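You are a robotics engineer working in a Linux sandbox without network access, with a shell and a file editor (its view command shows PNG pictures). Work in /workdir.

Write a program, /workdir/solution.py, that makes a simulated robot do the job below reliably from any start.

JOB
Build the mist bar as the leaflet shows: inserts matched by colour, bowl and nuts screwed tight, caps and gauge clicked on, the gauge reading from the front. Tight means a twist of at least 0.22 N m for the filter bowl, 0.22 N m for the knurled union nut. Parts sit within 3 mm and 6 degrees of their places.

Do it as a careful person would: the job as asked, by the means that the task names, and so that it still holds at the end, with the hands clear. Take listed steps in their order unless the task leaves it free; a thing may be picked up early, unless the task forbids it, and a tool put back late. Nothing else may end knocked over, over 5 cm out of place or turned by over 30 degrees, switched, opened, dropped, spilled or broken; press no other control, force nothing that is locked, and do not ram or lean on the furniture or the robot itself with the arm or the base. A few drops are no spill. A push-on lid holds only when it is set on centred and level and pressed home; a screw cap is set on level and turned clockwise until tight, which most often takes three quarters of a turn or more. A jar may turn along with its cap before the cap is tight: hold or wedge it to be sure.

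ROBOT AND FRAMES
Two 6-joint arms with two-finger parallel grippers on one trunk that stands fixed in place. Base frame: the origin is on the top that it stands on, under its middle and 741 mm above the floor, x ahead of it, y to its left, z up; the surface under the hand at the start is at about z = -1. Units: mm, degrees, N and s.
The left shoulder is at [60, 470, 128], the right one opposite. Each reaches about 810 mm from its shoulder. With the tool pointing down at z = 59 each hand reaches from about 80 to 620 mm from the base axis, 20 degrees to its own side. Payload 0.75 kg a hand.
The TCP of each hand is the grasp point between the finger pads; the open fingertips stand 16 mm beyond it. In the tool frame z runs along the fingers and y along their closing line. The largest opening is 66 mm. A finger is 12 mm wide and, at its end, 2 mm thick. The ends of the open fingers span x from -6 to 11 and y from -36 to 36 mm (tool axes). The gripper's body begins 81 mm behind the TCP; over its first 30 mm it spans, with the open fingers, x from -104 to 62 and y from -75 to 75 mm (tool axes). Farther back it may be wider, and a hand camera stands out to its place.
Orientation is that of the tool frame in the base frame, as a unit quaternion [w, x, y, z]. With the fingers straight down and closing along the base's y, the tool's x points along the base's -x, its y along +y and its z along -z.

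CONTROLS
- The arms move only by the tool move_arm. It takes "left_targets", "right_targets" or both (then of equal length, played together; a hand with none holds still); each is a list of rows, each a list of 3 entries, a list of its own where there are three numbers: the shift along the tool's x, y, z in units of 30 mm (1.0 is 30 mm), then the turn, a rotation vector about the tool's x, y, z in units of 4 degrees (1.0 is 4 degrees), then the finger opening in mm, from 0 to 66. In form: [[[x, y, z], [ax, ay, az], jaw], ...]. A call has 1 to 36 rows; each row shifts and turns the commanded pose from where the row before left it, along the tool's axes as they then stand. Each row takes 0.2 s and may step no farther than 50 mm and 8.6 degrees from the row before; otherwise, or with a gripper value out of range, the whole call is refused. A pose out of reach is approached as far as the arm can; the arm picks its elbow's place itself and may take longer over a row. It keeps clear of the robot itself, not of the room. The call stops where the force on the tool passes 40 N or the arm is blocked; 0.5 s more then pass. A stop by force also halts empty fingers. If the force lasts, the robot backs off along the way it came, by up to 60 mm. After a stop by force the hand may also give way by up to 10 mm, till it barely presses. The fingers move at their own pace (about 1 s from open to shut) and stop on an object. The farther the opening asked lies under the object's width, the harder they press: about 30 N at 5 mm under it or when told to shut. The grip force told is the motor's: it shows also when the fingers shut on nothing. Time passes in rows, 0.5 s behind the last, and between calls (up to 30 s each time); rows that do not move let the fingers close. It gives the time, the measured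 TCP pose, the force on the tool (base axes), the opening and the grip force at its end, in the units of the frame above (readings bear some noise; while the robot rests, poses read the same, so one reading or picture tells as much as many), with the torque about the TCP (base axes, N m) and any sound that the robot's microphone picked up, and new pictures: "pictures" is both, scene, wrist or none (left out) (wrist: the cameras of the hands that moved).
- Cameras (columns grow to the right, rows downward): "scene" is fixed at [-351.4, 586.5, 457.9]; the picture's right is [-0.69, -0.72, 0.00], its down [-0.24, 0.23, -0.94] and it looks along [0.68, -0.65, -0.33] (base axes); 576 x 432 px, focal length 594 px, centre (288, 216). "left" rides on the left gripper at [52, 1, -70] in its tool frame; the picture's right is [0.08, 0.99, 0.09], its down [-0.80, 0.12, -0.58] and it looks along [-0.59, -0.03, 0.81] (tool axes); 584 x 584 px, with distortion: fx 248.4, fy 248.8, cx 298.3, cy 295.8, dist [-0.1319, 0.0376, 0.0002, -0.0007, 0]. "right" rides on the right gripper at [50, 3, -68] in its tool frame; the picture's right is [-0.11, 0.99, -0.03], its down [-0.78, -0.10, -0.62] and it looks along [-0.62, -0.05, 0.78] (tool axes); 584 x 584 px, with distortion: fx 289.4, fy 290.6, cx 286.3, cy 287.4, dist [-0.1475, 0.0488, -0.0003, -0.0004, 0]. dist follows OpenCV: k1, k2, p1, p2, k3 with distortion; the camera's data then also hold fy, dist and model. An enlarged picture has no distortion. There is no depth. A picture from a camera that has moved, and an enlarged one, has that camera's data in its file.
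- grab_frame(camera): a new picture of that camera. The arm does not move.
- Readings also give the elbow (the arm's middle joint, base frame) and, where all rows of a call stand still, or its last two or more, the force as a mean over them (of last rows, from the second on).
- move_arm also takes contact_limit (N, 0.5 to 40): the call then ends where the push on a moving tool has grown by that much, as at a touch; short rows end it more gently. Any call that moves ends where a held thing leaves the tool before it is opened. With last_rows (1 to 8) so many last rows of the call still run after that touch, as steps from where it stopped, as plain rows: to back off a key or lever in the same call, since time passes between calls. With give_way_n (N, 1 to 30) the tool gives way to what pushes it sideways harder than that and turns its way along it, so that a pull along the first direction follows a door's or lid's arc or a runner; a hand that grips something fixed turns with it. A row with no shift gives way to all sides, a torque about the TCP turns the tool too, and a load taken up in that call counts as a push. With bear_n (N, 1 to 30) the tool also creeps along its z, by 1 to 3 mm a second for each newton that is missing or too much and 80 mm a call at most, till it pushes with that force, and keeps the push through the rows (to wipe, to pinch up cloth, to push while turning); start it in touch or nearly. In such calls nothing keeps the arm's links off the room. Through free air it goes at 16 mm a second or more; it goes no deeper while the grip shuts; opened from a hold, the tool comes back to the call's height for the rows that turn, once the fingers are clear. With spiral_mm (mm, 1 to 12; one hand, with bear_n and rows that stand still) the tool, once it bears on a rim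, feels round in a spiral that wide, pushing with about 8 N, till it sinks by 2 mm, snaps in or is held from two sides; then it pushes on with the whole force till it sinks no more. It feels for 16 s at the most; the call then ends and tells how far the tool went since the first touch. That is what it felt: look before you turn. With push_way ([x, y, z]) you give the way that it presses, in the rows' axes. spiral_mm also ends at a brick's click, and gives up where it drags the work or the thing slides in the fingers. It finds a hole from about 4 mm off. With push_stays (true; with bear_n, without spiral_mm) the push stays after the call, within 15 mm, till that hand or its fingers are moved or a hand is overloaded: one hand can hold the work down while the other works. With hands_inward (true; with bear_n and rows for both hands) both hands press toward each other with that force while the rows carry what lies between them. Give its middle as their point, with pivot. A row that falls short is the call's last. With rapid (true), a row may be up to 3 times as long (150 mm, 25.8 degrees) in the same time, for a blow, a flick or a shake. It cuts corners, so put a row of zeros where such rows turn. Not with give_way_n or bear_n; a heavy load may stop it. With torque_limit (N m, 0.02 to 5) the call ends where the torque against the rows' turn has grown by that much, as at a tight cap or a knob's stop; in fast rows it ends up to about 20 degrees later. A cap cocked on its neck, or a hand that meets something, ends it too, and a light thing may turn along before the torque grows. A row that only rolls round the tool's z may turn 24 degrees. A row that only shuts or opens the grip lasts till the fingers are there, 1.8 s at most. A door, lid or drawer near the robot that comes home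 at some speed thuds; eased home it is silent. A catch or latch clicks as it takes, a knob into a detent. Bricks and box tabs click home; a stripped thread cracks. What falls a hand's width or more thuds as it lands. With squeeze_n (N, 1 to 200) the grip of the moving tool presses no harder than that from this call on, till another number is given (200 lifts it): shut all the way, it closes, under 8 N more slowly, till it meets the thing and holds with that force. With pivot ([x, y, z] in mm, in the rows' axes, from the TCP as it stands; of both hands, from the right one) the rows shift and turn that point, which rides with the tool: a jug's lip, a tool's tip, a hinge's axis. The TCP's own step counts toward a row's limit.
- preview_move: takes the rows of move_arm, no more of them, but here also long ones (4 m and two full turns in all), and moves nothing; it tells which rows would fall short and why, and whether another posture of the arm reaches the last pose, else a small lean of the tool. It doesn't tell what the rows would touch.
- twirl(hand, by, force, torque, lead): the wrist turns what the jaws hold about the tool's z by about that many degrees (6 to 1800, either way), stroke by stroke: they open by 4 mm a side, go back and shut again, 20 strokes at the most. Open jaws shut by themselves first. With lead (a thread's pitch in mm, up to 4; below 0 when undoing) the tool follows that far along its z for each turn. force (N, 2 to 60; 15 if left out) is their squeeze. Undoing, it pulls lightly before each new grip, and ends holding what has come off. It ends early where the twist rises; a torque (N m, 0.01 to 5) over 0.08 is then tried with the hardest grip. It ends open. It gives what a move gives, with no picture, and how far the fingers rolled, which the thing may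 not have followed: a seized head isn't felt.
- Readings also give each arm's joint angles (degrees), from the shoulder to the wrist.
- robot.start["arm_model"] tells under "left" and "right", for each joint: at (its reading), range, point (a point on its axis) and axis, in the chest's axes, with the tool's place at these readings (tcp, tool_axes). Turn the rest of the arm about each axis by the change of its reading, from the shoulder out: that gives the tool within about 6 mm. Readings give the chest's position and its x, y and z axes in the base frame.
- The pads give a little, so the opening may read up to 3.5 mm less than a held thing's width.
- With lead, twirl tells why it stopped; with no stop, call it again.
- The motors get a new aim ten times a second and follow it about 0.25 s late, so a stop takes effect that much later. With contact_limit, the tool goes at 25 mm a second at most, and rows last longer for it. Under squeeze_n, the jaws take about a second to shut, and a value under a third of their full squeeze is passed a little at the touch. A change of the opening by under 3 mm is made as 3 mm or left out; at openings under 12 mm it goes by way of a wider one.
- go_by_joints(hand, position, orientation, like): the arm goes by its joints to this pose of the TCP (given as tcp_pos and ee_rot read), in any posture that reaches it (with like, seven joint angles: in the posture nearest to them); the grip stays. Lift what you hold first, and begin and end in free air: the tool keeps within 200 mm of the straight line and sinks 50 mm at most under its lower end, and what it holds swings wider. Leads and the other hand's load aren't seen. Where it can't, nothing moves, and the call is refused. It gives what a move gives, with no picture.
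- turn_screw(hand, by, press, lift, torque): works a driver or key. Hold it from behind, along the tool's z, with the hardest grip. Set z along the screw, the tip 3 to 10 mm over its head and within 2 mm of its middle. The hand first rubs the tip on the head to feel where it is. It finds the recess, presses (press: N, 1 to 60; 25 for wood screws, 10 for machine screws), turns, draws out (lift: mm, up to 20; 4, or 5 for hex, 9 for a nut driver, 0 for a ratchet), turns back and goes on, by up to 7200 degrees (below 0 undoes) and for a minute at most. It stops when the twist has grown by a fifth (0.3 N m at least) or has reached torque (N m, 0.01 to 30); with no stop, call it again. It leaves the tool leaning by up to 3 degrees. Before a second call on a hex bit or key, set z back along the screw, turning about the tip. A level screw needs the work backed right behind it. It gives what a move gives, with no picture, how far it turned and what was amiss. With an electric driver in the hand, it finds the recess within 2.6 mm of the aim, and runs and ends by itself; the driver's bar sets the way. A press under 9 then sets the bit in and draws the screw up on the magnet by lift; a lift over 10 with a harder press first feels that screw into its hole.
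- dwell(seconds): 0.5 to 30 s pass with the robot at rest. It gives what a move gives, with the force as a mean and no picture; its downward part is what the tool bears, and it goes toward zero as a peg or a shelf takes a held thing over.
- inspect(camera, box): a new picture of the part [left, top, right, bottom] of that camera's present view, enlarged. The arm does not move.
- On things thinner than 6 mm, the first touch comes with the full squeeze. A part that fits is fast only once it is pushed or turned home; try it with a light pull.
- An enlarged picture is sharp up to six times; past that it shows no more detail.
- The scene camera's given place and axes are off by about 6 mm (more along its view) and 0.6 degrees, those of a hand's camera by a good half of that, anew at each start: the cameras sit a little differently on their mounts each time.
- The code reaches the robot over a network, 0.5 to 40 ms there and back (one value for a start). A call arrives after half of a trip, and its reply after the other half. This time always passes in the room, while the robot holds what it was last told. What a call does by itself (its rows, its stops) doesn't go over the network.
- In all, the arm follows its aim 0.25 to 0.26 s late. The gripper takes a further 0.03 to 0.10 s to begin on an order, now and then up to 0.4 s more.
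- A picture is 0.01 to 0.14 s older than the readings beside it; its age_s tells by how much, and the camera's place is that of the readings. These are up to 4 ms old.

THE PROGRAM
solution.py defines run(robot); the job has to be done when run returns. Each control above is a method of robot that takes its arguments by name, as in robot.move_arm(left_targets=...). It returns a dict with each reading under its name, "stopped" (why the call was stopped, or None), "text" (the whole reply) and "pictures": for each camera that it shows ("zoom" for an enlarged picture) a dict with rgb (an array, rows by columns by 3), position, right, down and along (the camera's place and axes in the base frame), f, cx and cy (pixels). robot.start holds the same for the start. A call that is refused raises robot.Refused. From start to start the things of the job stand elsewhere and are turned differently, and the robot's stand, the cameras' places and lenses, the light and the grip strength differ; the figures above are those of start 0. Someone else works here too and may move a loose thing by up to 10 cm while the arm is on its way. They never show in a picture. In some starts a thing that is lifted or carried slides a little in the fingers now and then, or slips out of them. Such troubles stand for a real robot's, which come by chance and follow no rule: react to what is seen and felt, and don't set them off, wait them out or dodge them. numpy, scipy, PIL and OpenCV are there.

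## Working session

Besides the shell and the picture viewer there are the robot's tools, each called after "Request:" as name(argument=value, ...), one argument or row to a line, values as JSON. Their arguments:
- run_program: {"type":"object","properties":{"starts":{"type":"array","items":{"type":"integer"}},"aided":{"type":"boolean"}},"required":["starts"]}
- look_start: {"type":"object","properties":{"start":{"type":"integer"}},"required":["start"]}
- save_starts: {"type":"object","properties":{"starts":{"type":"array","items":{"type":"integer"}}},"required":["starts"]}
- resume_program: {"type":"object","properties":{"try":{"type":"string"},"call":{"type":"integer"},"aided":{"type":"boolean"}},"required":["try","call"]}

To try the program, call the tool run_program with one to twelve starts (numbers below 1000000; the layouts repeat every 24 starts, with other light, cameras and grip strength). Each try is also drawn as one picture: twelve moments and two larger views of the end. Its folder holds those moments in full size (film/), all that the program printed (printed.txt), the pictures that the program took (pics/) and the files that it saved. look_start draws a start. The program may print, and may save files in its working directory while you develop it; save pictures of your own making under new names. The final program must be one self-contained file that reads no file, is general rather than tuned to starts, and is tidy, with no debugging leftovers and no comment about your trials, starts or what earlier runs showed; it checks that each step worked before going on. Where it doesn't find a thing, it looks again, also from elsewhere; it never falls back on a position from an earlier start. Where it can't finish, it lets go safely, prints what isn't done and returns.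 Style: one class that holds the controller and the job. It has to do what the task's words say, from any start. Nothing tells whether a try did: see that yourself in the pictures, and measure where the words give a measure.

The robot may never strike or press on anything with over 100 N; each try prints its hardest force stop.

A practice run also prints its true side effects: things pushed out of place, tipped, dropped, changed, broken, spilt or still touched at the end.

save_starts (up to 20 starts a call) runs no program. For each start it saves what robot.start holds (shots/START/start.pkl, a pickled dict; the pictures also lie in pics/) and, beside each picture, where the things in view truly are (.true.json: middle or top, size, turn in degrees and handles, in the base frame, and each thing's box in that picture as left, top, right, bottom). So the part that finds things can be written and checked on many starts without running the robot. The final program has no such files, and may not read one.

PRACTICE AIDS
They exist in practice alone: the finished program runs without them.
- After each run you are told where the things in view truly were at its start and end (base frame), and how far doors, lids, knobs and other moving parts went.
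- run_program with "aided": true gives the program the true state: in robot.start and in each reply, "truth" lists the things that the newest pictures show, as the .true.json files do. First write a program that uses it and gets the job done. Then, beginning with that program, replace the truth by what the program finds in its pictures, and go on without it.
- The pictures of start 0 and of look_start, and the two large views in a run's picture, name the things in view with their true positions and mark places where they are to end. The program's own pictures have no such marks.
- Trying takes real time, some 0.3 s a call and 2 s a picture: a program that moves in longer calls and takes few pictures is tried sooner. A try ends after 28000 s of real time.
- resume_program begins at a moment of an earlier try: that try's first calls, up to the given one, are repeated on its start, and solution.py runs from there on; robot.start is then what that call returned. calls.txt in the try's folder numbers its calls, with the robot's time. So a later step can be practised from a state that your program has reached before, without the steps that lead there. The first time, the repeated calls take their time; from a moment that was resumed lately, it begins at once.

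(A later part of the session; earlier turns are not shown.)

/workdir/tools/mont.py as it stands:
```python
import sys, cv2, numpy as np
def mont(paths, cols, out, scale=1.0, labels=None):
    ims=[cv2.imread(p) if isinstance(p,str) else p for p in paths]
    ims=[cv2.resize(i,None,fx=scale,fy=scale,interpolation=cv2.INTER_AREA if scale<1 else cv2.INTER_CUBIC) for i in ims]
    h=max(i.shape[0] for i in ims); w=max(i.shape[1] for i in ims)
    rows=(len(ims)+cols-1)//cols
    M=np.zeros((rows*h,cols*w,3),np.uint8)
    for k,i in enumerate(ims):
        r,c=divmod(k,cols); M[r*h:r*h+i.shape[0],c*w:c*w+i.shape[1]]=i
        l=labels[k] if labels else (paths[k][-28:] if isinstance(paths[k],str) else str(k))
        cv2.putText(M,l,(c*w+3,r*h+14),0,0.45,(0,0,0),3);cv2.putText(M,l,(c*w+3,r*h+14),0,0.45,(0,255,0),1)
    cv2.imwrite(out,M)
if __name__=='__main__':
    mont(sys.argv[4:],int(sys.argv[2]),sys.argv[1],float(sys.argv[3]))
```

View /workdir/viz/a.png

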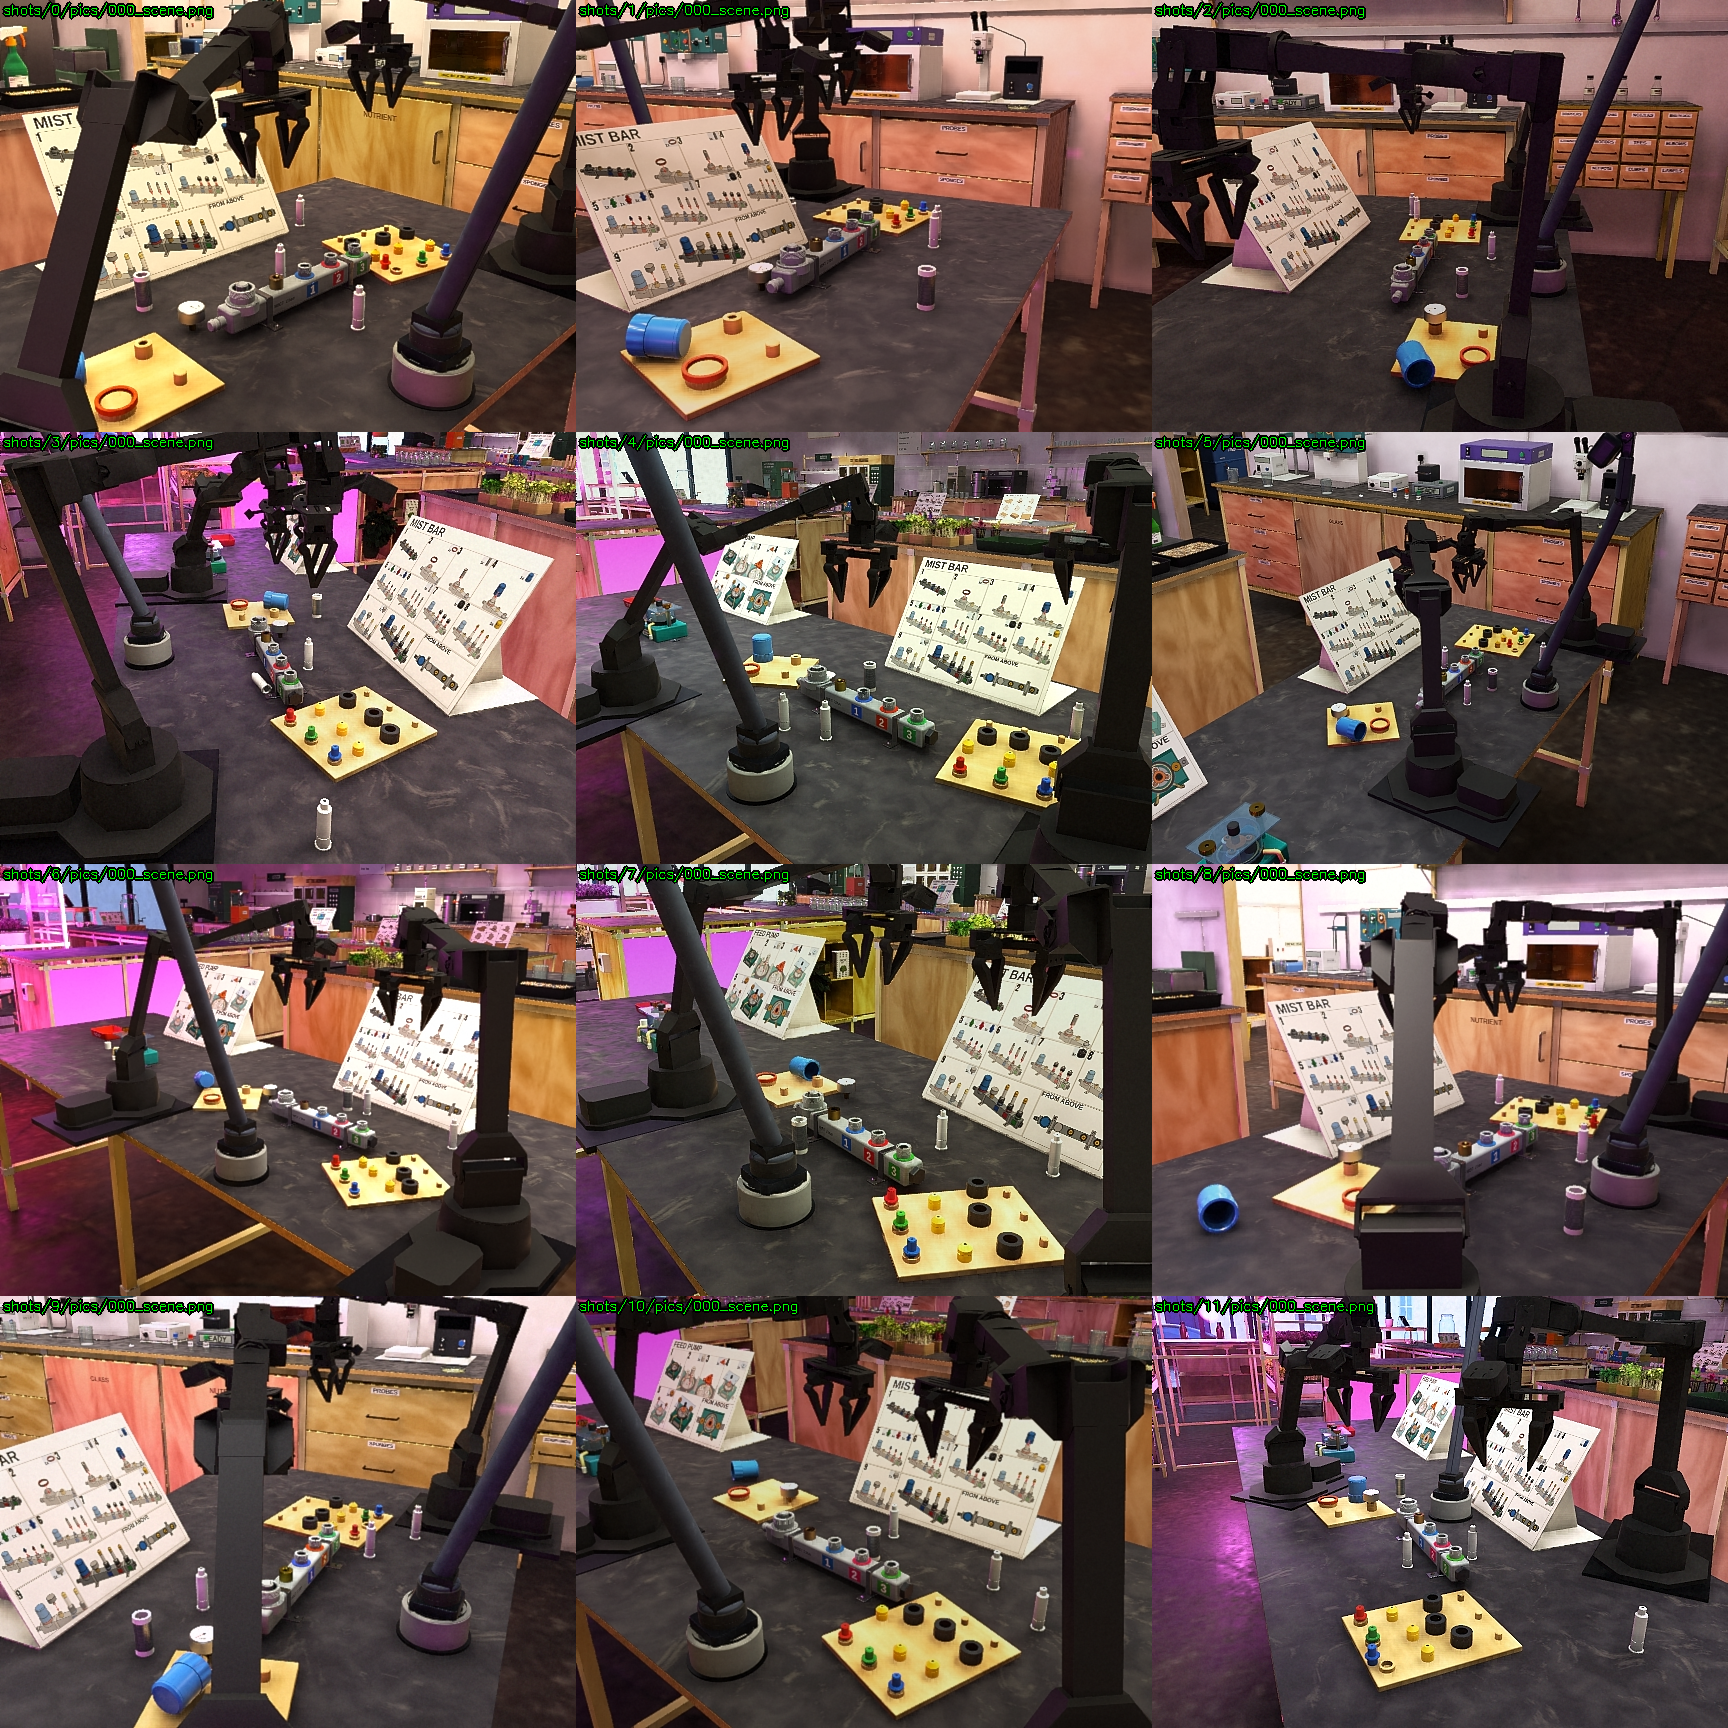

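View /workdir/viz/b.png

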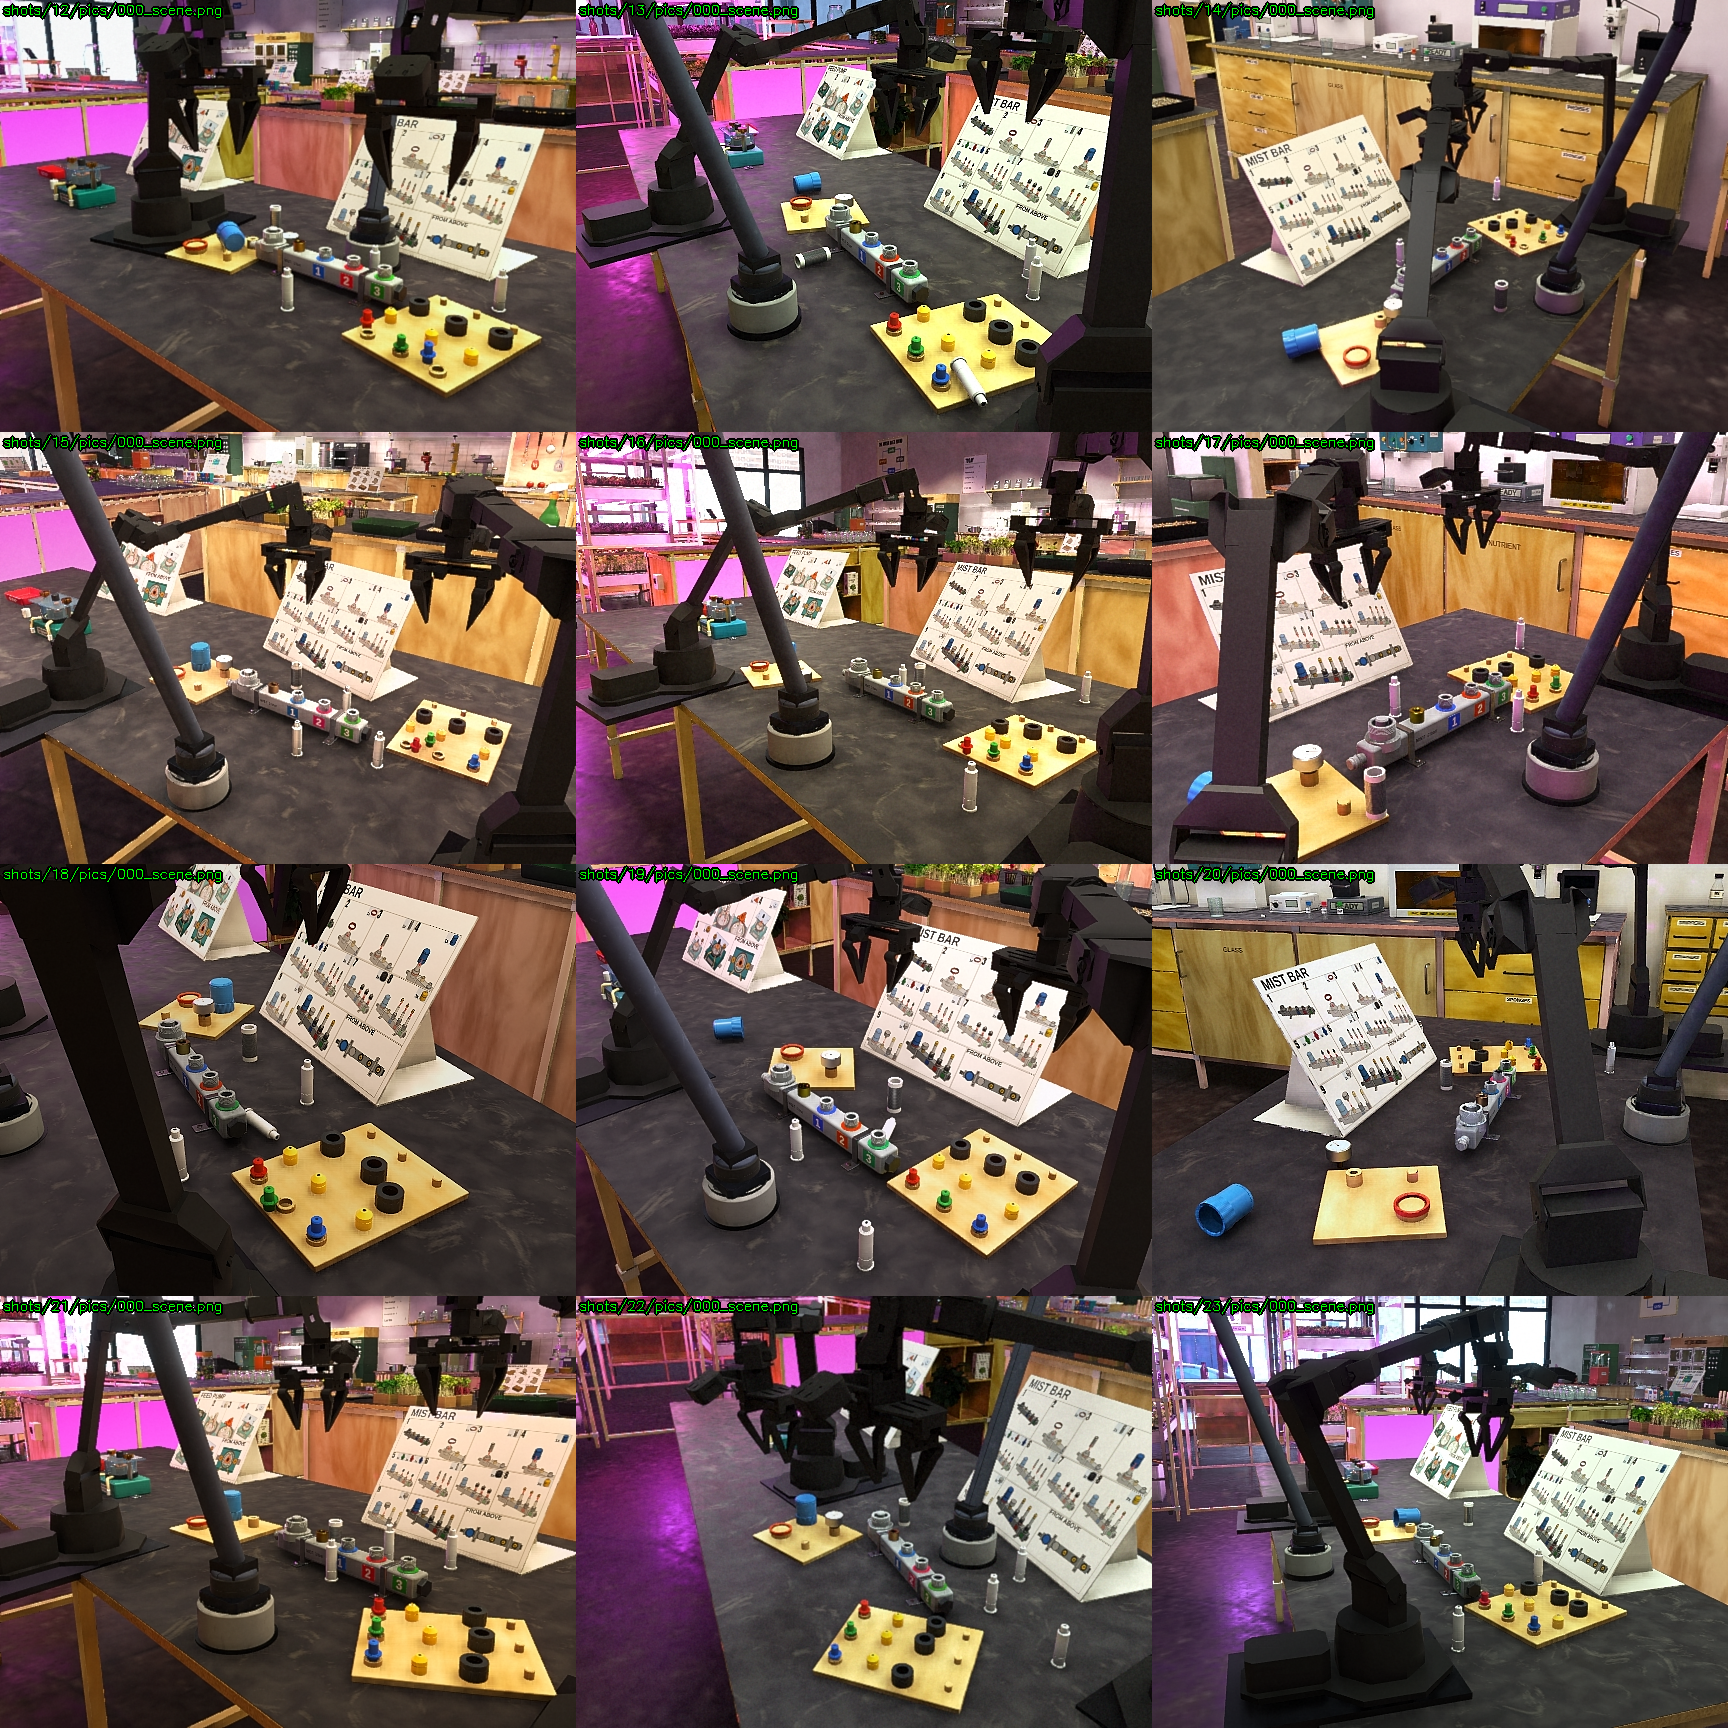

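```bash
cd /workdir; cat > solution.py <<'E'
import numpy as np, cv2, time
def run(robot):
    print([a for a in dir(robot) if not a.startswith('_')])
    def z(name,cam,box):
        t=time.time()
        r=robot.inspect(camera=cam,box=box)
        p=r['pictures']['zoom']
        print(name,time.time()-t,{k:(v if k!='rgb' else v.shape) for k,v in p.items()}, [k for k in r])
        cv2.imwrite(name+'.png',p['rgb'][:,:,::-1])
        return r
    z('l0','scene',[330,125,560,300])
    z('l1','scene',[350,130,455,209])
    z('l2','scene',[445,135,555,217])
    z('l3','scene',[335,180,440,259])
    r=z('l4','scene',[425,200,545,290])
    print(r['text'])
    z('bar','scene',[270,210,440,320])
    z('tray','scene',[350,290,560,410])
    print(robot.start.get('truth'))
E
```

```text
(no output)
```

Request:
run_program(
  starts=[21],
  aided=true,
)

```text
start 21: the program ran to its end; ended at 0 s after 7 calls; force stops 0; side effects: none; picture: runs/004_start21/film.png
truly, at the start (base frame, mm): filter seal middle [267.0, 392.0, 21.0], turned -179.0 degrees; filter screen middle [349.0, 97.0, 27.0], turned -30.0 degrees; flow insert middle [38.0, -187.0, 21.0], turned -102.0 degrees; riser tube middle [360.0, -12.0, 32.0], turned 64.0 degrees; flow insert middle [142.0, -129.0, 21.0], turned 93.0 degrees; riser tube middle [231.0, 17.0, 32.0], turned -129.0 degrees; flow insert middle [90.0, -158.0, 21.0], turned -174.0 degrees; riser tube middle [402.0, -109.0, 32.0], turned -81.0 degrees; filter bowl middle [358.0, 389.0, 37.0], turned 159.0 degrees; pressure gauge middle [332.0, 183.0, 16.0], turned -81.0 degrees; knurled union nut middle [210.0, -234.0, 17.0], turned -158.0 degrees; mist cap middle [167.0, -165.0, 18.0], turned 71.0 degrees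; knurled union nut middle [152.0, -267.0, 17.0], turned -159.0 degrees; mist cap middle [125.0, -213.0, 18.0], turned -63.0 degrees; knurled union nut middle [86.0, -287.0, 17.0], turned 59.0 degrees; mist cap middle [55.0, -237.0, 18.0], turned -40.0 degrees
truly, at the end (base frame, mm): filter seal middle [267.0, 392.0, 21.0], turned -179.0 degrees; filter screen middle [349.0, 97.0, 27.0], turned -30.0 degrees; flow insert middle [38.0, -187.0, 21.0], turned -102.0 degrees; riser tube middle [360.0, -12.0, 32.0], turned 64.0 degrees; flow insert middle [142.0, -129.0, 21.0], turned 93.0 degrees; riser tube middle [231.0, 17.0, 32.0], turned -129.0 degrees; flow insert middle [90.0, -158.0, 21.0], turned -174.0 degrees; riser tube middle [402.0, -109.0, 32.0], turned -81.0 degrees; filter bowl middle [358.0, 389.0, 37.0], turned 159.0 degrees; pressure gauge middle [332.0, 183.0, 16.0], turned -81.0 degrees; knurled union nut middle [210.0, -234.0, 17.0], turned -158.0 degrees; mist cap middle [167.0, -165.0, 18.0], turned 71.0 degrees; knurled union nut middle [152.0, -267.0, 17.0], turned -159.0 degrees; mist cap middle [125.0, -213.0, 18.0], turned -63.0 degrees; knurled union nut middle [86.0, -287.0, 17.0], turned 59.0 degrees; mist cap middle [55.0, -237.0, 18.0], turned -40.0 degrees
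.6593, -0.7519,  0.    ]), 'down': array([-0.1909, -0.1674, -0.9672]), 'along': array([ 0.7272,  0.6377, -0.2539]), 'f': 1553.4, 'cx': -170.1, 'cy': -151.5, 'age_s': 0.039, 'rgb': (432, 576, 3)} ['stopped', 'text', '2.74 times; it has an f, cx and cy of its own', 'truth', 'pictures']
[{'name': 'filter seal', 'centre': [267.0, 392.0, 21.0], 'size': [49.0, 49.0, 8.0], 'yaw': -179.0, 'tilt': 0, 'foot_top_z': [17.0, 25.0]}, {'name': 'filter screen', 'centre': [349.0, 97.0, 27.0], 'size': [25.0, 24.0, 60.0], 'yaw': -30.0, 'tilt': 0, 'foot_top_z': [-3.0, 57.0]}, {'name': 'flow insert', 'centre': [38.0, -187.0, 21.0], 'size': [20.0, 20.0, 28.0], 'yaw': -102.0, 'tilt': 0, 'foot_top_z': [7.0, 35.0]}, {'name': 'riser tube', 'centre': [360.0, -12.0, 32.0], 'size': [21.0, 20.0, 70.0], 'yaw': 64.0, 'tilt': 0, 'foot_top_z': [-3.0, 67.0]}, {'name': 'flow insert', 'centre': [142.0, -129.0, 21.0], 'size': [20.0, 20.0, 28.0], 'yaw': 93.0, 'tilt': 0, 'foot_top_z': [7.0, 35.0]}, {'name': 'riser tube', 'centre': [231.0, 17.0, 32.0], 'size': [21.0, 20.0, 70.0], 'yaw': -129.0, 'tilt': 0, 'foot_top_z': [-3.0, 67.0]}, {'name': 'flow insert', 'centre': [90.0, -158.0, 21.0], 'size': [20.0, 20.0, 28.0], 'yaw': -174.0, 'tilt': 0, 'foot_top_z': [7.0, 35.0]}, {'name': 'riser tube', 'centre': [402.0, -109.0, 32.0], 'size': [21.0, 20.0, 70.0], 'yaw': -81.0, 'tilt': 0, 'foot_top_z': [-3.0, 67.0]}, {'name': 'filter bowl', 'centre': [358.0, 389.0, 37.0], 'size': [49.0, 49.0, 60.0], 'yaw': 159.0, 'tilt': 0, 'foot_top_z': [7.0, 67.0]}, {'name': 'pressure gauge', 'centre': [332.0, 183.0, 16.0], 'size': [40.0, 40.0, 38.0], 'yaw': -81.0, 'tilt': 0, 'foot_top_z': [-3.0, 35.0]}, {'name': 'knurled union nut', 'centre': [210.0, -234.0, 17.0], 'size': [32.0, 30.0, 20.0], 'yaw': -158.0, 'tilt': 0, 'foot_top_z': [7.0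, 27.0]}, {'name': 'mist cap', 'centre': [167.0, -165.0, 18.0], 'size': [18.0, 18.0, 21.0], 'yaw': 71.0, 'tilt': 0, 'foot_top_z': [7.0, 28.0]}, {'name': 'knurled union nut', 'centre': [152.0, -267.0, 17.0], 'size': [32.0, 30.0, 20.0], 'yaw': -159.0, 'tilt': 0, 'foot_top_z': [7.0, 27.0]}, {'name': 'mist cap', 'centre': [125.0, -213.0, 18.0], 'size': [18.0, 18.0, 21.0], 'yaw': -63.0, 'tilt': 0, 'foot_top_z': [7.0, 28.0]}, {'name': 'knurled union nut', 'centre': [86.0, -287.0, 17.0], 'size': [32.0, 30.0, 20.0], 'yaw': 59.0, 'tilt': 0, 'foot_top_z': [7.0, 27.0]}, {'name': 'mist cap', 'centre': [55.0, -237.0, 18.0], 'size': [18.0, 18.0, 21.0], 'yaw': -40.0, 'tilt': 0, 'foot_top_z': [7.0, 28.0]}]
```

```bash
cd /workdir/runs/004_start21; ls -R . | head -60; cut -c1-400 printed.txt | head -30; cat calls.txt; cd /workdir; python3 tools/mont.py viz/a.png 2 1.4 runs/004_start21/l[1-4].png
```

```text
.:
bar.png
calls.txt
film
film.png
l0.png
l1.png
l2.png
l3.png
l4.png
pics
printed.txt
solution.py
tray.png

./film:
00_0s.png
01_0s.png
02_0s.png
03_0s.png
04_0s.png
05_0s.png
06_0s.png
07_0s.png
08_0s.png
09_0s.png
10_0s.png
11_0s.png

./pics:
000_left.json
000_left.png
000_right.json
000_right.png
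000_scene.json
000_scene.png
001_zoom.json
001_zoom.png
002_zoom.json
002_zoom.png
003_zoom.json
003_zoom.png
004_zoom.json
004_zoom.png
005_zoom.json
005_zoom.png
006_zoom.json
006_zoom.png
007_zoom.json
007_zoom.png
['Refused', 'start']
l0 0.5697624683380127 {'position': array([-463.8, -492.9,  348.3]), 'right': array([ 0.6593, -0.7519,  0.    ]), 'down': array([-0.1909, -0.1674, -0.9672]), 'along': array([ 0.7272,  0.6377, -0.2539]), 'f': 1398.1, 'cx': -99.6, 'cy': 224.6, 'age_s': 0.053, 'rgb': (432, 576, 3)} ['stopped', 'text', '2.47 times; it has an f, cx and cy of its own', 'truth', 'pictures']
l1 0.37771010398864746 {'position': array([-463.8, -492.9,  348.3]), 'right': array([ 0.6593, -0.7519,  0.    ]), 'down': array([-0.1909, -0.1674, -0.9672]), 'along': array([ 0.7272,  0.6377, -0.2539]), 'f': 3097.0, 'cx': -338.1, 'cy': 470.3, 'age_s': 0.026, 'rgb': (432, 576, 3)} ['stopped', 'text', '5.47 times; it has an f, cx and cy of its own', 'truth', 'pictures']
l2 0.3596634864807129 {'position': array([-463.8, -492.9,  348.3]), 'right': array([ 0.6593, -0.7519,  0.    ]), 'down': array([-0.1909, -0.1674, -0.9672]), 'along': array([ 0.7272,  0.6377, -0.2539]), 'f': 2965.6, 'cx': -822.1, 'cy': 425.5, 'age_s': 0.033, 'rgb': (432, 576, 3)} ['stopped', 'text', '5.24 times; it has an f, cx and cy of its own', 'truth', 'pictures']
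l3 0.3876030445098877 {'position': array([-463.8, -492.9,  348.3]), 'right': array([ 0.6593, -0.7519,  0.    ]), 'down': array([-0.1909, -0.1674, -0.9672]), 'along': array([ 0.7272,  0.6377, -0.2539]), 'f': 3097.0, 'cx': -256.1, 'cy': 196.9, 'age_s': 0.039, 'rgb': (432, 576, 3)} ['stopped', 'text', '5.47 times; it has an f, cx and cy of its own', 'truth', 'pictures']
l4 0.3582725524902344 {'position': array([-463.8, -492.9,  348.3]), 'right': array([ 0.6593, -0.7519,  0.    ]), 'down': array([-0.1909, -0.1674, -0.9672]), 'along': array([ 0.7272,  0.6377, -0.2539]), 'f': 2718.5, 'cx': -657.6, 'cy': 76.8, 'age_s': 0.036, 'rgb': (432, 576, 3)} ['stopped', 'text', '4.80 times; it has an f, cx and cy of its own', 'truth', 'pictures']
4.80 times; it has an f, cx and cy of its own
bar 0.41132545471191406 {'position': array([-463.8, -492.9,  348.3]), 'right': array([ 0.6593, -0.7519,  0.    ]), 'down': array([-0.1909, -0.1674, -0.9672]), 'along': array([ 0.7272,  0.6377, -0.2539]), 'f': 1918.9, 'cx': 61.0, 'cy': 50.0, 'age_s': 0.032, 'rgb': (432, 576, 3)} ['stopped', 'text', '3.39 times; it has an f, cx and cy of its own', 'truth', 'pictures']
tray 0.34746646881103516 {'position': array([-463.8, -492.9,  348.3]), 'right': array([ 0.6593, -0.7519,  0.    ]), 'down': array([-0.1909, -0.1674, -0.9672]), 'along': array([ 0.7272,  0.6377, -0.2539]), 'f': 1553.4, 'cx': -170.1, 'cy': -151.5, 'age_s': 0.039, 'rgb': (432, 576, 3)} ['stopped', 'text', '2.74 times; it has an f, cx and cy of its own', 'truth', 'pictures']
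[{'name': 'filter seal', 'centre': [267.0, 392.0, 21.0], 'size': [49.0, 49.0, 8.0], 'yaw': -179.0, 'tilt': 0, 'foot_top_z': [17.0, 25.0]}, {'name': 'filter screen', 'centre': [349.0, 97.0, 27.0], 'size': [25.0, 24.0, 60.0], 'yaw': -30.0, 'tilt': 0, 'foot_top_z': [-3.0, 57.0]}, {'name': 'flow insert', 'centre': [38.0, -187.0, 21.0], 'size': [20.0, 20.0, 28.0], 'yaw': -102.0, 'tilt': 0, 'foot_top_z'
1 0.1 s inspect
2 0.1 s inspect
3 0.1 s inspect
4 0.2 s inspect
5 0.2 s inspect
6 0.2 s inspect
7 0.3 s inspect
```

View /workdir/viz/a.png

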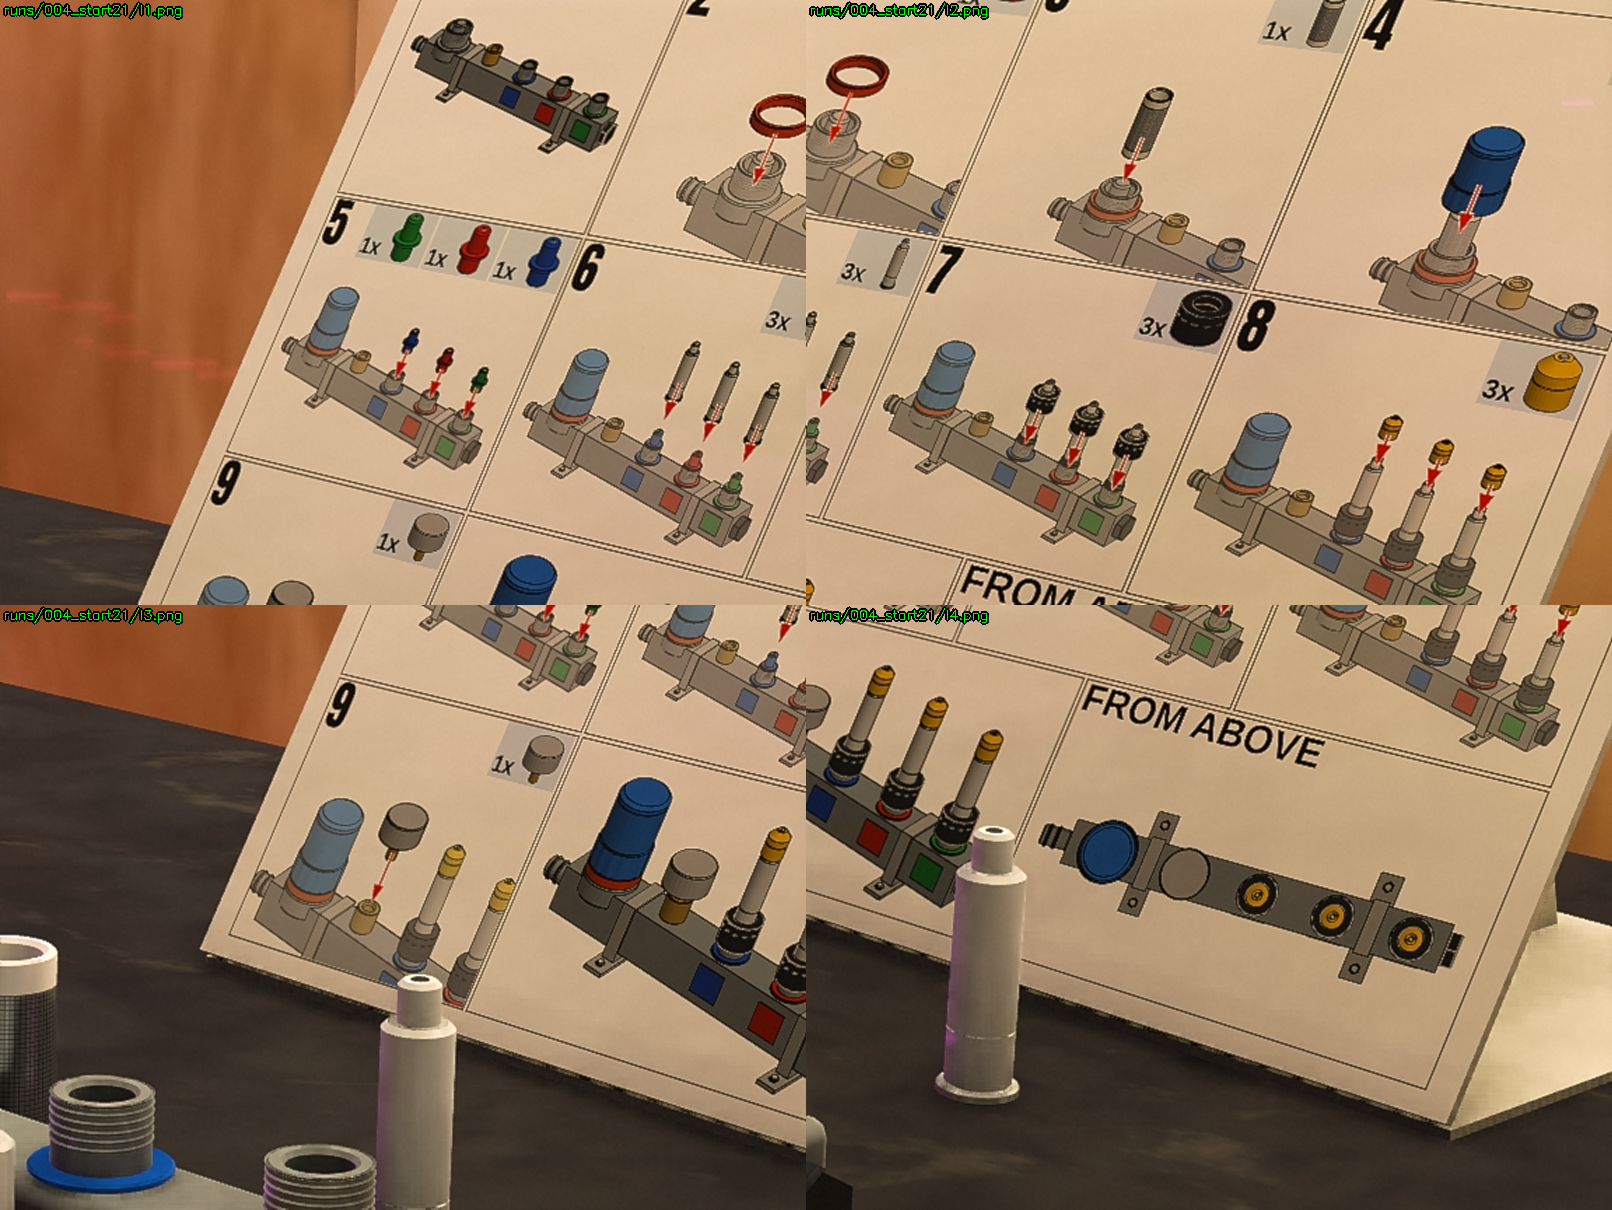

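```bash
cd /workdir; python3 - <<'E'
import json,pickle,collections,numpy as np
from scipy.spatial.transform import Rotation as R
S=collections.defaultdict(set)
for s in range(24):
    d=json.load(open(f'/workdir/shots/{s}/pics/000_scene.true.json'))
    for t in d['things']:
        S[t['name']].add(tuple(t['size']))
        if t['name'].split()[-1] in('leaflet','board'): print(s,t)
for k,v in S.items(): print(k,v)
for s in range(0,24,2):
    st=pickle.load(open(f'/workdir/shots/{s}/start.pkl','rb'))
    for h in('left','right'):
        q=st[h+'_ee_rot'];Rt=R.from_quat(q[1:]+q[:1]).as_matrix();p=st['pictures'][h]
        print(s,h,np.round(Rt.T@(p['position']-st[h+'_tcp_pos']),1),np.round(Rt.T@p['along'],2),np.round(Rt.T@p['right'],2),p['f'],p['cx'],p['cy'],p['dist'][:2],p['rgb'].shape[:2], st['arm_model'][h]['point'][0])
E
python3 tools/mont.py viz/a.png 2 1.4 runs/004_start21/{bar,tray}.png
```

```text
17 {'name': 'leaflet', 'centre': [564.0, -5.0, 117.0], 'size': [394.0, 181.0, 249.0], 'yaw': -92.0, 'tilt': 0, 'foot_top_z': [-7.0, 242.0], 'box': [37, 111, 261, 291]}
20 {'name': 'outlet parts board', 'centre': [340.0, -240.0, 9.0], 'size': [171.0, 205.0, 20.0], 'yaw': -68.0, 'tilt': 0, 'foot_top_z': [-1.0, 19.0], 'box': [297, 182, 395, 212]}
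filter seal {(49.0, 49.0, 8.0), (52.0, 52.0, 8.0), (46.0, 46.0, 8.0), (50.0, 50.0, 8.0), (51.0, 51.0, 8.0), (47.0, 47.0, 8.0), (46.0, 46.0, 7.0), (52.0, 52.0, 9.0), (53.0, 53.0, 9.0), (48.0, 48.0, 8.0)}
filter screen {(24.0, 23.0, 57.0), (25.0, 23.0, 59.0), (26.0, 24.0, 62.0), (25.0, 24.0, 61.0), (23.0, 22.0, 56.0), (24.0, 23.0, 59.0), (24.0, 22.0, 57.0), (26.0, 25.0, 63.0), (25.0, 24.0, 60.0), (27.0, 25.0, 64.0), (26.0, 24.0, 61.0), (27.0, 26.0, 64.0), (24.0, 23.0, 58.0), (26.0, 25.0, 62.0)}
flow insert {(20.0, 20.0, 28.0), (19.0, 19.0, 26.0), (21.0, 21.0, 29.0), (20.0, 20.0, 27.0), (21.0, 21.0, 28.0), (19.0, 19.0, 27.0), (22.0, 22.0, 30.0)}
riser tube {(20.0, 19.0, 69.0), (21.0, 20.0, 70.0), (21.0, 20.0, 73.0), (22.0, 21.0, 73.0), (21.0, 20.0, 72.0), (20.0, 19.0, 68.0), (19.0, 19.0, 66.0), (22.0, 21.0, 75.0), (20.0, 19.0, 67.0), (22.0, 21.0, 74.0), (21.0, 20.0, 71.0), (19.0, 18.0, 65.0)}
filter bowl {(47.0, 47.0, 58.0), (50.0, 50.0, 61.0), (46.0, 46.0, 57.0), (52.0, 52.0, 63.0), (48.0, 48.0, 59.0), (47.0, 47.0, 57.0), (46.0, 46.0, 56.0), (51.0, 51.0, 63.0), (50.0, 50.0, 62.0), (51.0, 51.0, 62.0), (52.0, 52.0, 64.0), (49.0, 49.0, 60.0), (53.0, 53.0, 64.0)}
pressure gauge {(43.0, 43.0, 41.0), (37.0, 37.0, 36.0), (41.0, 41.0, 39.0), (38.0, 38.0, 36.0), (37.0, 37.0, 35.0), (42.0, 42.0, 39.0), (43.0, 43.0, 40.0), (39.0, 39.0, 37.0), (40.0, 40.0, 38.0), (42.0, 42.0, 40.0)}
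knurled union nut {(33.0, 31.0, 21.0), (32.0, 31.0, 20.0), (31.0, 29.0, 19.0), (33.0, 31.0, 20.0), (34.0, 32.0, 21.0), (34.0, 33.0, 21.0), (33.0, 32.0, 21.0), (30.0, 28.0, 19.0), (31.0, 30.0, 20.0), (30.0, 29.0, 19.0), (32.0, 30.0, 20.0)}
mist cap {(17.0, 17.0, 20.0), (19.0, 19.0, 23.0), (19.0, 19.0, 22.0), (18.0, 18.0, 21.0)}
leaflet {(394.0, 181.0, 249.0)}
outlet parts board {(171.0, 205.0, 20.0)}
thumb nut {(29.0, 29.0, 16.0)}
0 left [ 52.6   1.4 -69.2] [-0.59 -0.03  0.8 ] [0.08 0.99 0.09] 248.4 298.3 295.8 [-0.1319  0.0376] (584, 584) [60.0, 470.0, -48.0]
0 right [ 50.7   2.6 -68.1] [-0.62 -0.05  0.78] [-0.11  0.99 -0.03] 289.4 286.3 287.4 [-0.1475  0.0488] (584, 584) [60.0, -470.0, -48.0]
2 left [ 51.3   0.  -74.8] [-0.51  0.09  0.86] [ 0.07  1.   -0.06] 258.7 296.1 305.0 [-0.0936  0.023 ] (584, 584) [60.0, 470.0, -48.0]
2 right [ 52.9   8.4 -71.4] [-0.52 -0.09  0.85] [-0.11  0.99  0.04] 307.2 274.5 297.6 [-0.12    0.0297] (584, 584) [60.0, -470.0, -48.0]
4 left [ 51.6   2.7 -72.2] [-0.61 -0.02  0.79] [0.08 0.99 0.09] 300.5 287.9 284.3 [-0.0768  0.0051] (584, 584) [60.0, 470.0, -48.0]
4 right [ 47.8   0.5 -70.7] [-0.53 -0.06  0.84] [-0.06  1.    0.04] 256.9 287.0 295.8 [-0.1171  0.0337] (584, 584) [60.0, -470.0, -48.0]
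6 left [ 51.1  -0.5 -68.4] [-0.55  0.04  0.83] [0.08 1.   0.01] 284.6 294.3 276.8 [-0.0916  0.0231] (584, 584) [60.0, 470.0, -48.0]
6 right [ 53.2   4.4 -73.1] [-0.57 -0.06  0.82] [-0.13  0.99 -0.02] 267.0 300.5 276.6 [-0.0788  0.023 ] (584, 584) [60.0, -470.0, -48.0]
8 left [ 47.7  -8.1 -71.3] [-0.63  0.09  0.77] [ 0.02  0.99 -0.1 ] 307.3 279.6 301.8 [-0.1346  0.0297] (584, 584) [60.0, 470.0, -48.0]
8 right [ 50.1   3.6 -70.5] [-0.62 -0.05  0.79] [-0.04  1.    0.03] 248.7 287.6 283.2 [-0.0861  0.0158] (584, 584) [60.0, -470.0, -48.0]
10 left [ 55.5   1.3 -73.3] [-0.64  0.04  0.77] [-0.01  1.   -0.06] 255.3 302.7 281.3 [-0.14   0.031] (584, 584) [60.0, 470.0, -48.0]
10 right [ 52.6   4.  -72.5] [-0.59  0.01  0.8 ] [0.03 1.   0.01] 253.6 297.9 294.1 [-0.1196  0.0428] (584, 584) [60.0, -470.0, -48.0]
12 left [ 48.4  -1.1 -73.9] [-0.61  0.03  0.79] [0.07 1.   0.02] 256.4 293.0 285.2 [-0.1059  0.0305] (584, 584) [60.0, 470.0, -48.0]
12 right [ 54.5  -2.  -69.3] [-0.61 -0.09  0.79] [-0.09  0.99  0.04] 284.4 293.9 303.9 [-0.0934  0.024 ] (584, 584) [60.0, -470.0, -48.0]
14 left [ 50.7  -1.6 -71.3] [-0.57  0.1   0.81] [ 0.04  0.99 -0.1 ] 278.9 298.6 290.8 [-0.1076  0.0274] (584, 584) [60.0, 470.0, -48.0]
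14 right [ 45.8  -3.8 -70. ] [-0.56 -0.07  0.83] [-0.1   0.99  0.02] 301.4 291.9 283.7 [-0.1256  0.0306] (584, 584) [60.0, -470.0, -48.0]
16 left [ 47.   -6.4 -72.3] [-0.61 -0.02  0.8 ] [0.01 1.   0.04] 237.0 302.7 309.5 [-0.0819  0.0214] (584, 584) [60.0, 470.0, -48.0]
16 right [ 51.1  -3.2 -72.1] [-0.55 -0.08  0.83] [-0.1   0.99  0.04] 262.0 283.6 296.7 [-0.1122  0.0292] (584, 584) [60.0, -470.0, -48.0]
18 left [ 47.3   0.1 -70.3] [-0.57  0.01  0.82] [0.05 1.   0.02] 236.7 294.7 294.1 [-0.1344  0.0443] (584, 584) [60.0, 470.0, -48.0]
18 right [ 47.2  -1.5 -73.2] [-0.51 -0.01  0.86] [0.01 1.   0.03] 270.8 287.9 285.1 [-0.0803  0.0322] (584, 584) [60.0, -470.0, -48.0]
20 left [ 48.7  -8.2 -73.2] [-0.54  0.01  0.84] [0.11 0.99 0.05] 289.8 292.1 292.2 [-0.123   0.0164] (584, 584) [60.0, 470.0, -48.0]
20 right [ 50.8  -2.9 -73.4] [-0.53 -0.06  0.84] [-0.16  0.99 -0.03] 291.3 287.2 278.7 [-0.1202  0.035 ] (584, 584) [60.0, -470.0, -48.0]
22 left [ 48.   -0.9 -68.2] [-0.53 -0.01  0.85] [0.12 0.99 0.09] 306.1 288.1 281.1 [-0.1435  0.04  ] (584, 584) [60.0, 470.0, -48.0]
22 right [ 48.4   4.1 -70.9] [-0.61  0.    0.79] [0.04 1.   0.03] 292.0 291.6 295.2 [-0.1093  0.023 ] (584, 584) [60.0, -470.0, -48.0]
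```

View /workdir/viz/a.png

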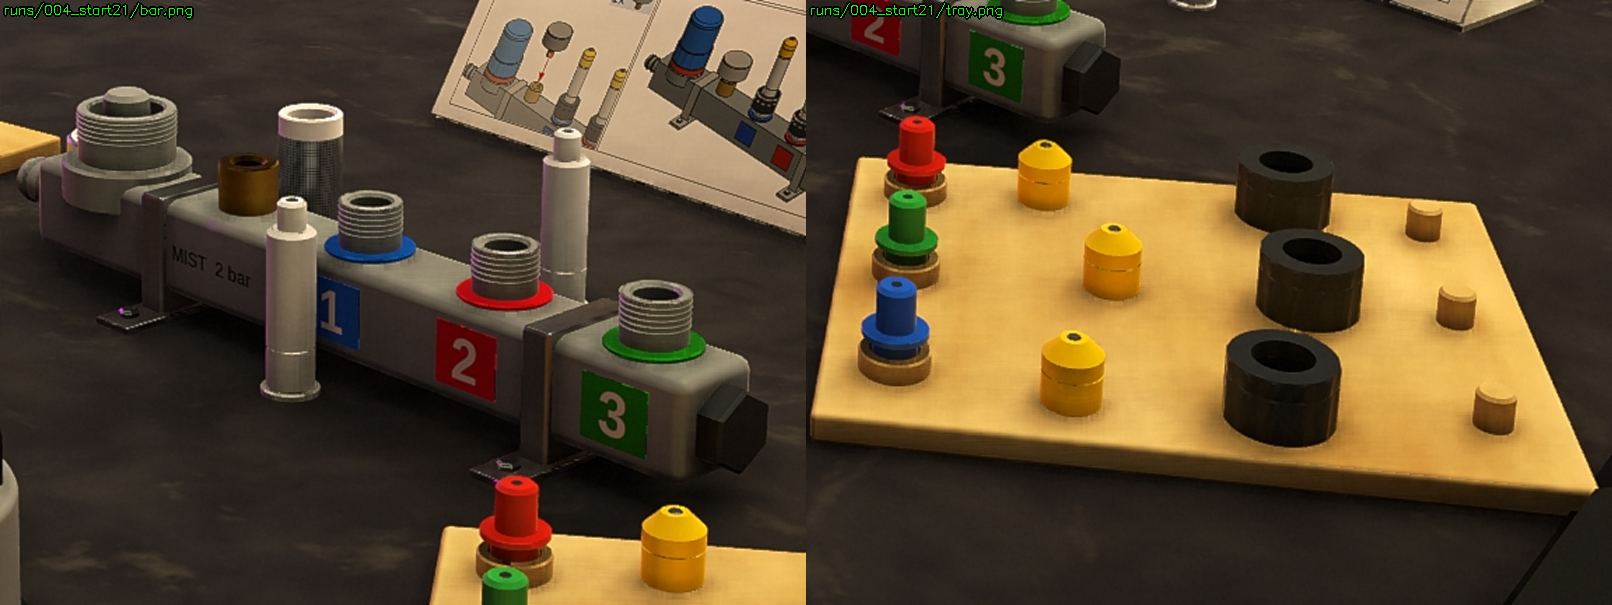

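```bash
cd /workdir; mkdir -p exp; cat > exp/base.py <<'E'
import numpy as np, cv2, time, pickle
from scipy.spatial.transform import Rotation as Rot
LOG=[]
OUT=open('out.txt','w')
def P(*a):
    print(*a,file=OUT); OUT.flush()
np.set_printoptions(precision=2,suppress=True,linewidth=200)
def pose(r,h):
    q=r[h+'_ee_rot']; T=np.eye(4); T[:3,:3]=Rot.from_quat(list(q[1:])+[q[0]]).as_matrix(); T[:3,3]=r[h+'_tcp_pos']; return T
def down(p,yaw=0,pitch=0,roll=0):
    T=np.eye(4); T[:3,:3]=Rot.from_euler('z',yaw,degrees=True).as_matrix()@np.diag([-1.,1,-1])@Rot.from_euler('yx',[pitch,roll],degrees=True).as_matrix(); T[:3,3]=p; return T
class B:
    def __init__(s,robot):
        s.r=robot; s.last=robot.start; s.cmd={h:pose(robot.start,h) for h in('left','right')}; s.jaw={h:66 for h in('left','right')}; s.n=0
        s.rec('start',{},robot.start)
    def rec(s,name,kw,r):
        d={k:v for k,v in r.items() if k!='pictures'}
        d['pictures']={c:{k:v for k,v in p.items() if k!='rgb'} for c,p in r.get('pictures',{}).items()}
        LOG.append((s.n,name,kw,d,{h:T.copy() for h,T in s.cmd.items()}))
    def call(s,name,**kw):
        s.n+=1
        r=getattr(s.r,name)(**kw); s.rec(name,kw,r)
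        if 'left_tcp_pos' in r: s.last=r
        return r
    def save(s): pickle.dump(LOG,open('log.pkl','wb'))
    def go(s,h,T,step=40,ang=8,jaw=None,hold=0,**kw):
        if jaw is not None: s.jaw[h]=jaw
        A=s.cmd[h]; rv=Rot.from_matrix(A[:3,:3].T@T[:3,:3]).as_rotvec(); d=T[:3,3]-A[:3,3]
        n=int(max(1,np.ceil(np.linalg.norm(d)/step),np.ceil(np.degrees(np.linalg.norm(rv))/ang)))
        rows=[];Rk=A[:3,:3]
        for i in range(n):
            rows.append([list(map(float,Rk.T@d/n/30)),list(map(float,np.degrees(rv)/n/4)),s.jaw[h]]); Rk=Rk@Rot.from_rotvec(rv/n).as_matrix()
        rows+=[[[0,0,0],[0,0,0],s.jaw[h]]]*hold
        s.cmd[h]=T.copy()
        for i in range(0,len(rows),36):
            r=s.call('move_arm',**{h+'_targets':rows[i:i+36]},**kw)
        return r
    def rel(s,h,d,**kw):
        T=s.cmd[h].copy(); T[:3,3]+=d; return s.go(h,T,**kw)
    def err(s,h):
        M=pose(s.last,h); C=s.cmd[h]
        return M[:3,3]-C[:3,3], np.degrees(Rot.from_matrix(M[:3,:3]@C[:3,:3].T).as_rotvec())
    def show(s,h,tag=''):
        r=s.last; P(s.n,tag,'t',r['clock'],'pos',np.array(r[h+'_tcp_pos']),'err',*s.err(h),'F',r[h+'_force'],'T',r[h+'_wrist_torque'],'o',r[h+'_opening'],r[h+'_gripper_force'],r['stopped'] or '')
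E
cat exp/base.py > solution.py; cat >> solution.py <<'E'
def run(robot):
    b=B(robot); h='right'
    try:
        t=time.time()
        for i in range(3): b.rel(h,[0,0,0]); b.show(h,'zero')
        P(b.last['text'], list(b.last.keys()))
        b.go(h,down([280,-120,150])); b.show(h,'go')
        for i in range(2): b.rel(h,[0,0,0]); b.show(h,'zero')
        b.call('dwell',seconds=2); b.show(h,'dwell')
        for ax in range(3):
            for sg in(1,-1):
                for i in range(7):
                    d=np.zeros(3); d[ax]=sg*1.0; b.rel(h,d); b.show(h,f'ax{ax} {sg}')
        P(time.time()-t)
        r=b.call('preview_move',right_targets=[[[0,0,-20],[0,0,0],66]]); P(r)
        r=b.call('preview_move',right_targets=[[[0,0,0],[0,0,0],66]]); P(r)
        for c in('left','right'):
            t=time.time(); r=b.call('grab_frame',camera=c); P(time.time()-t,r['text'],list(r.keys()))
            t=time.time(); r=b.call('inspect',camera=c,box=[150,0,450,300]); P(time.time()-t,r['text'],{k:(v if k!='rgb' else v.shape) for k,v in r['pictures']['zoom'].items()})
            t=time.time(); r=b.call('inspect',camera=c,box=[0,0,584,584]); P(time.time()-t,r['text'],{k:(v if k!='rgb' else v.shape) for k,v in r['pictures']['zoom'].items()})
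            P({k:(v if k!='rgb' else v.shape) for k,v in robot.start['pictures'][c].items()})
    finally: b.save()
E
```

```text
(no output)
```

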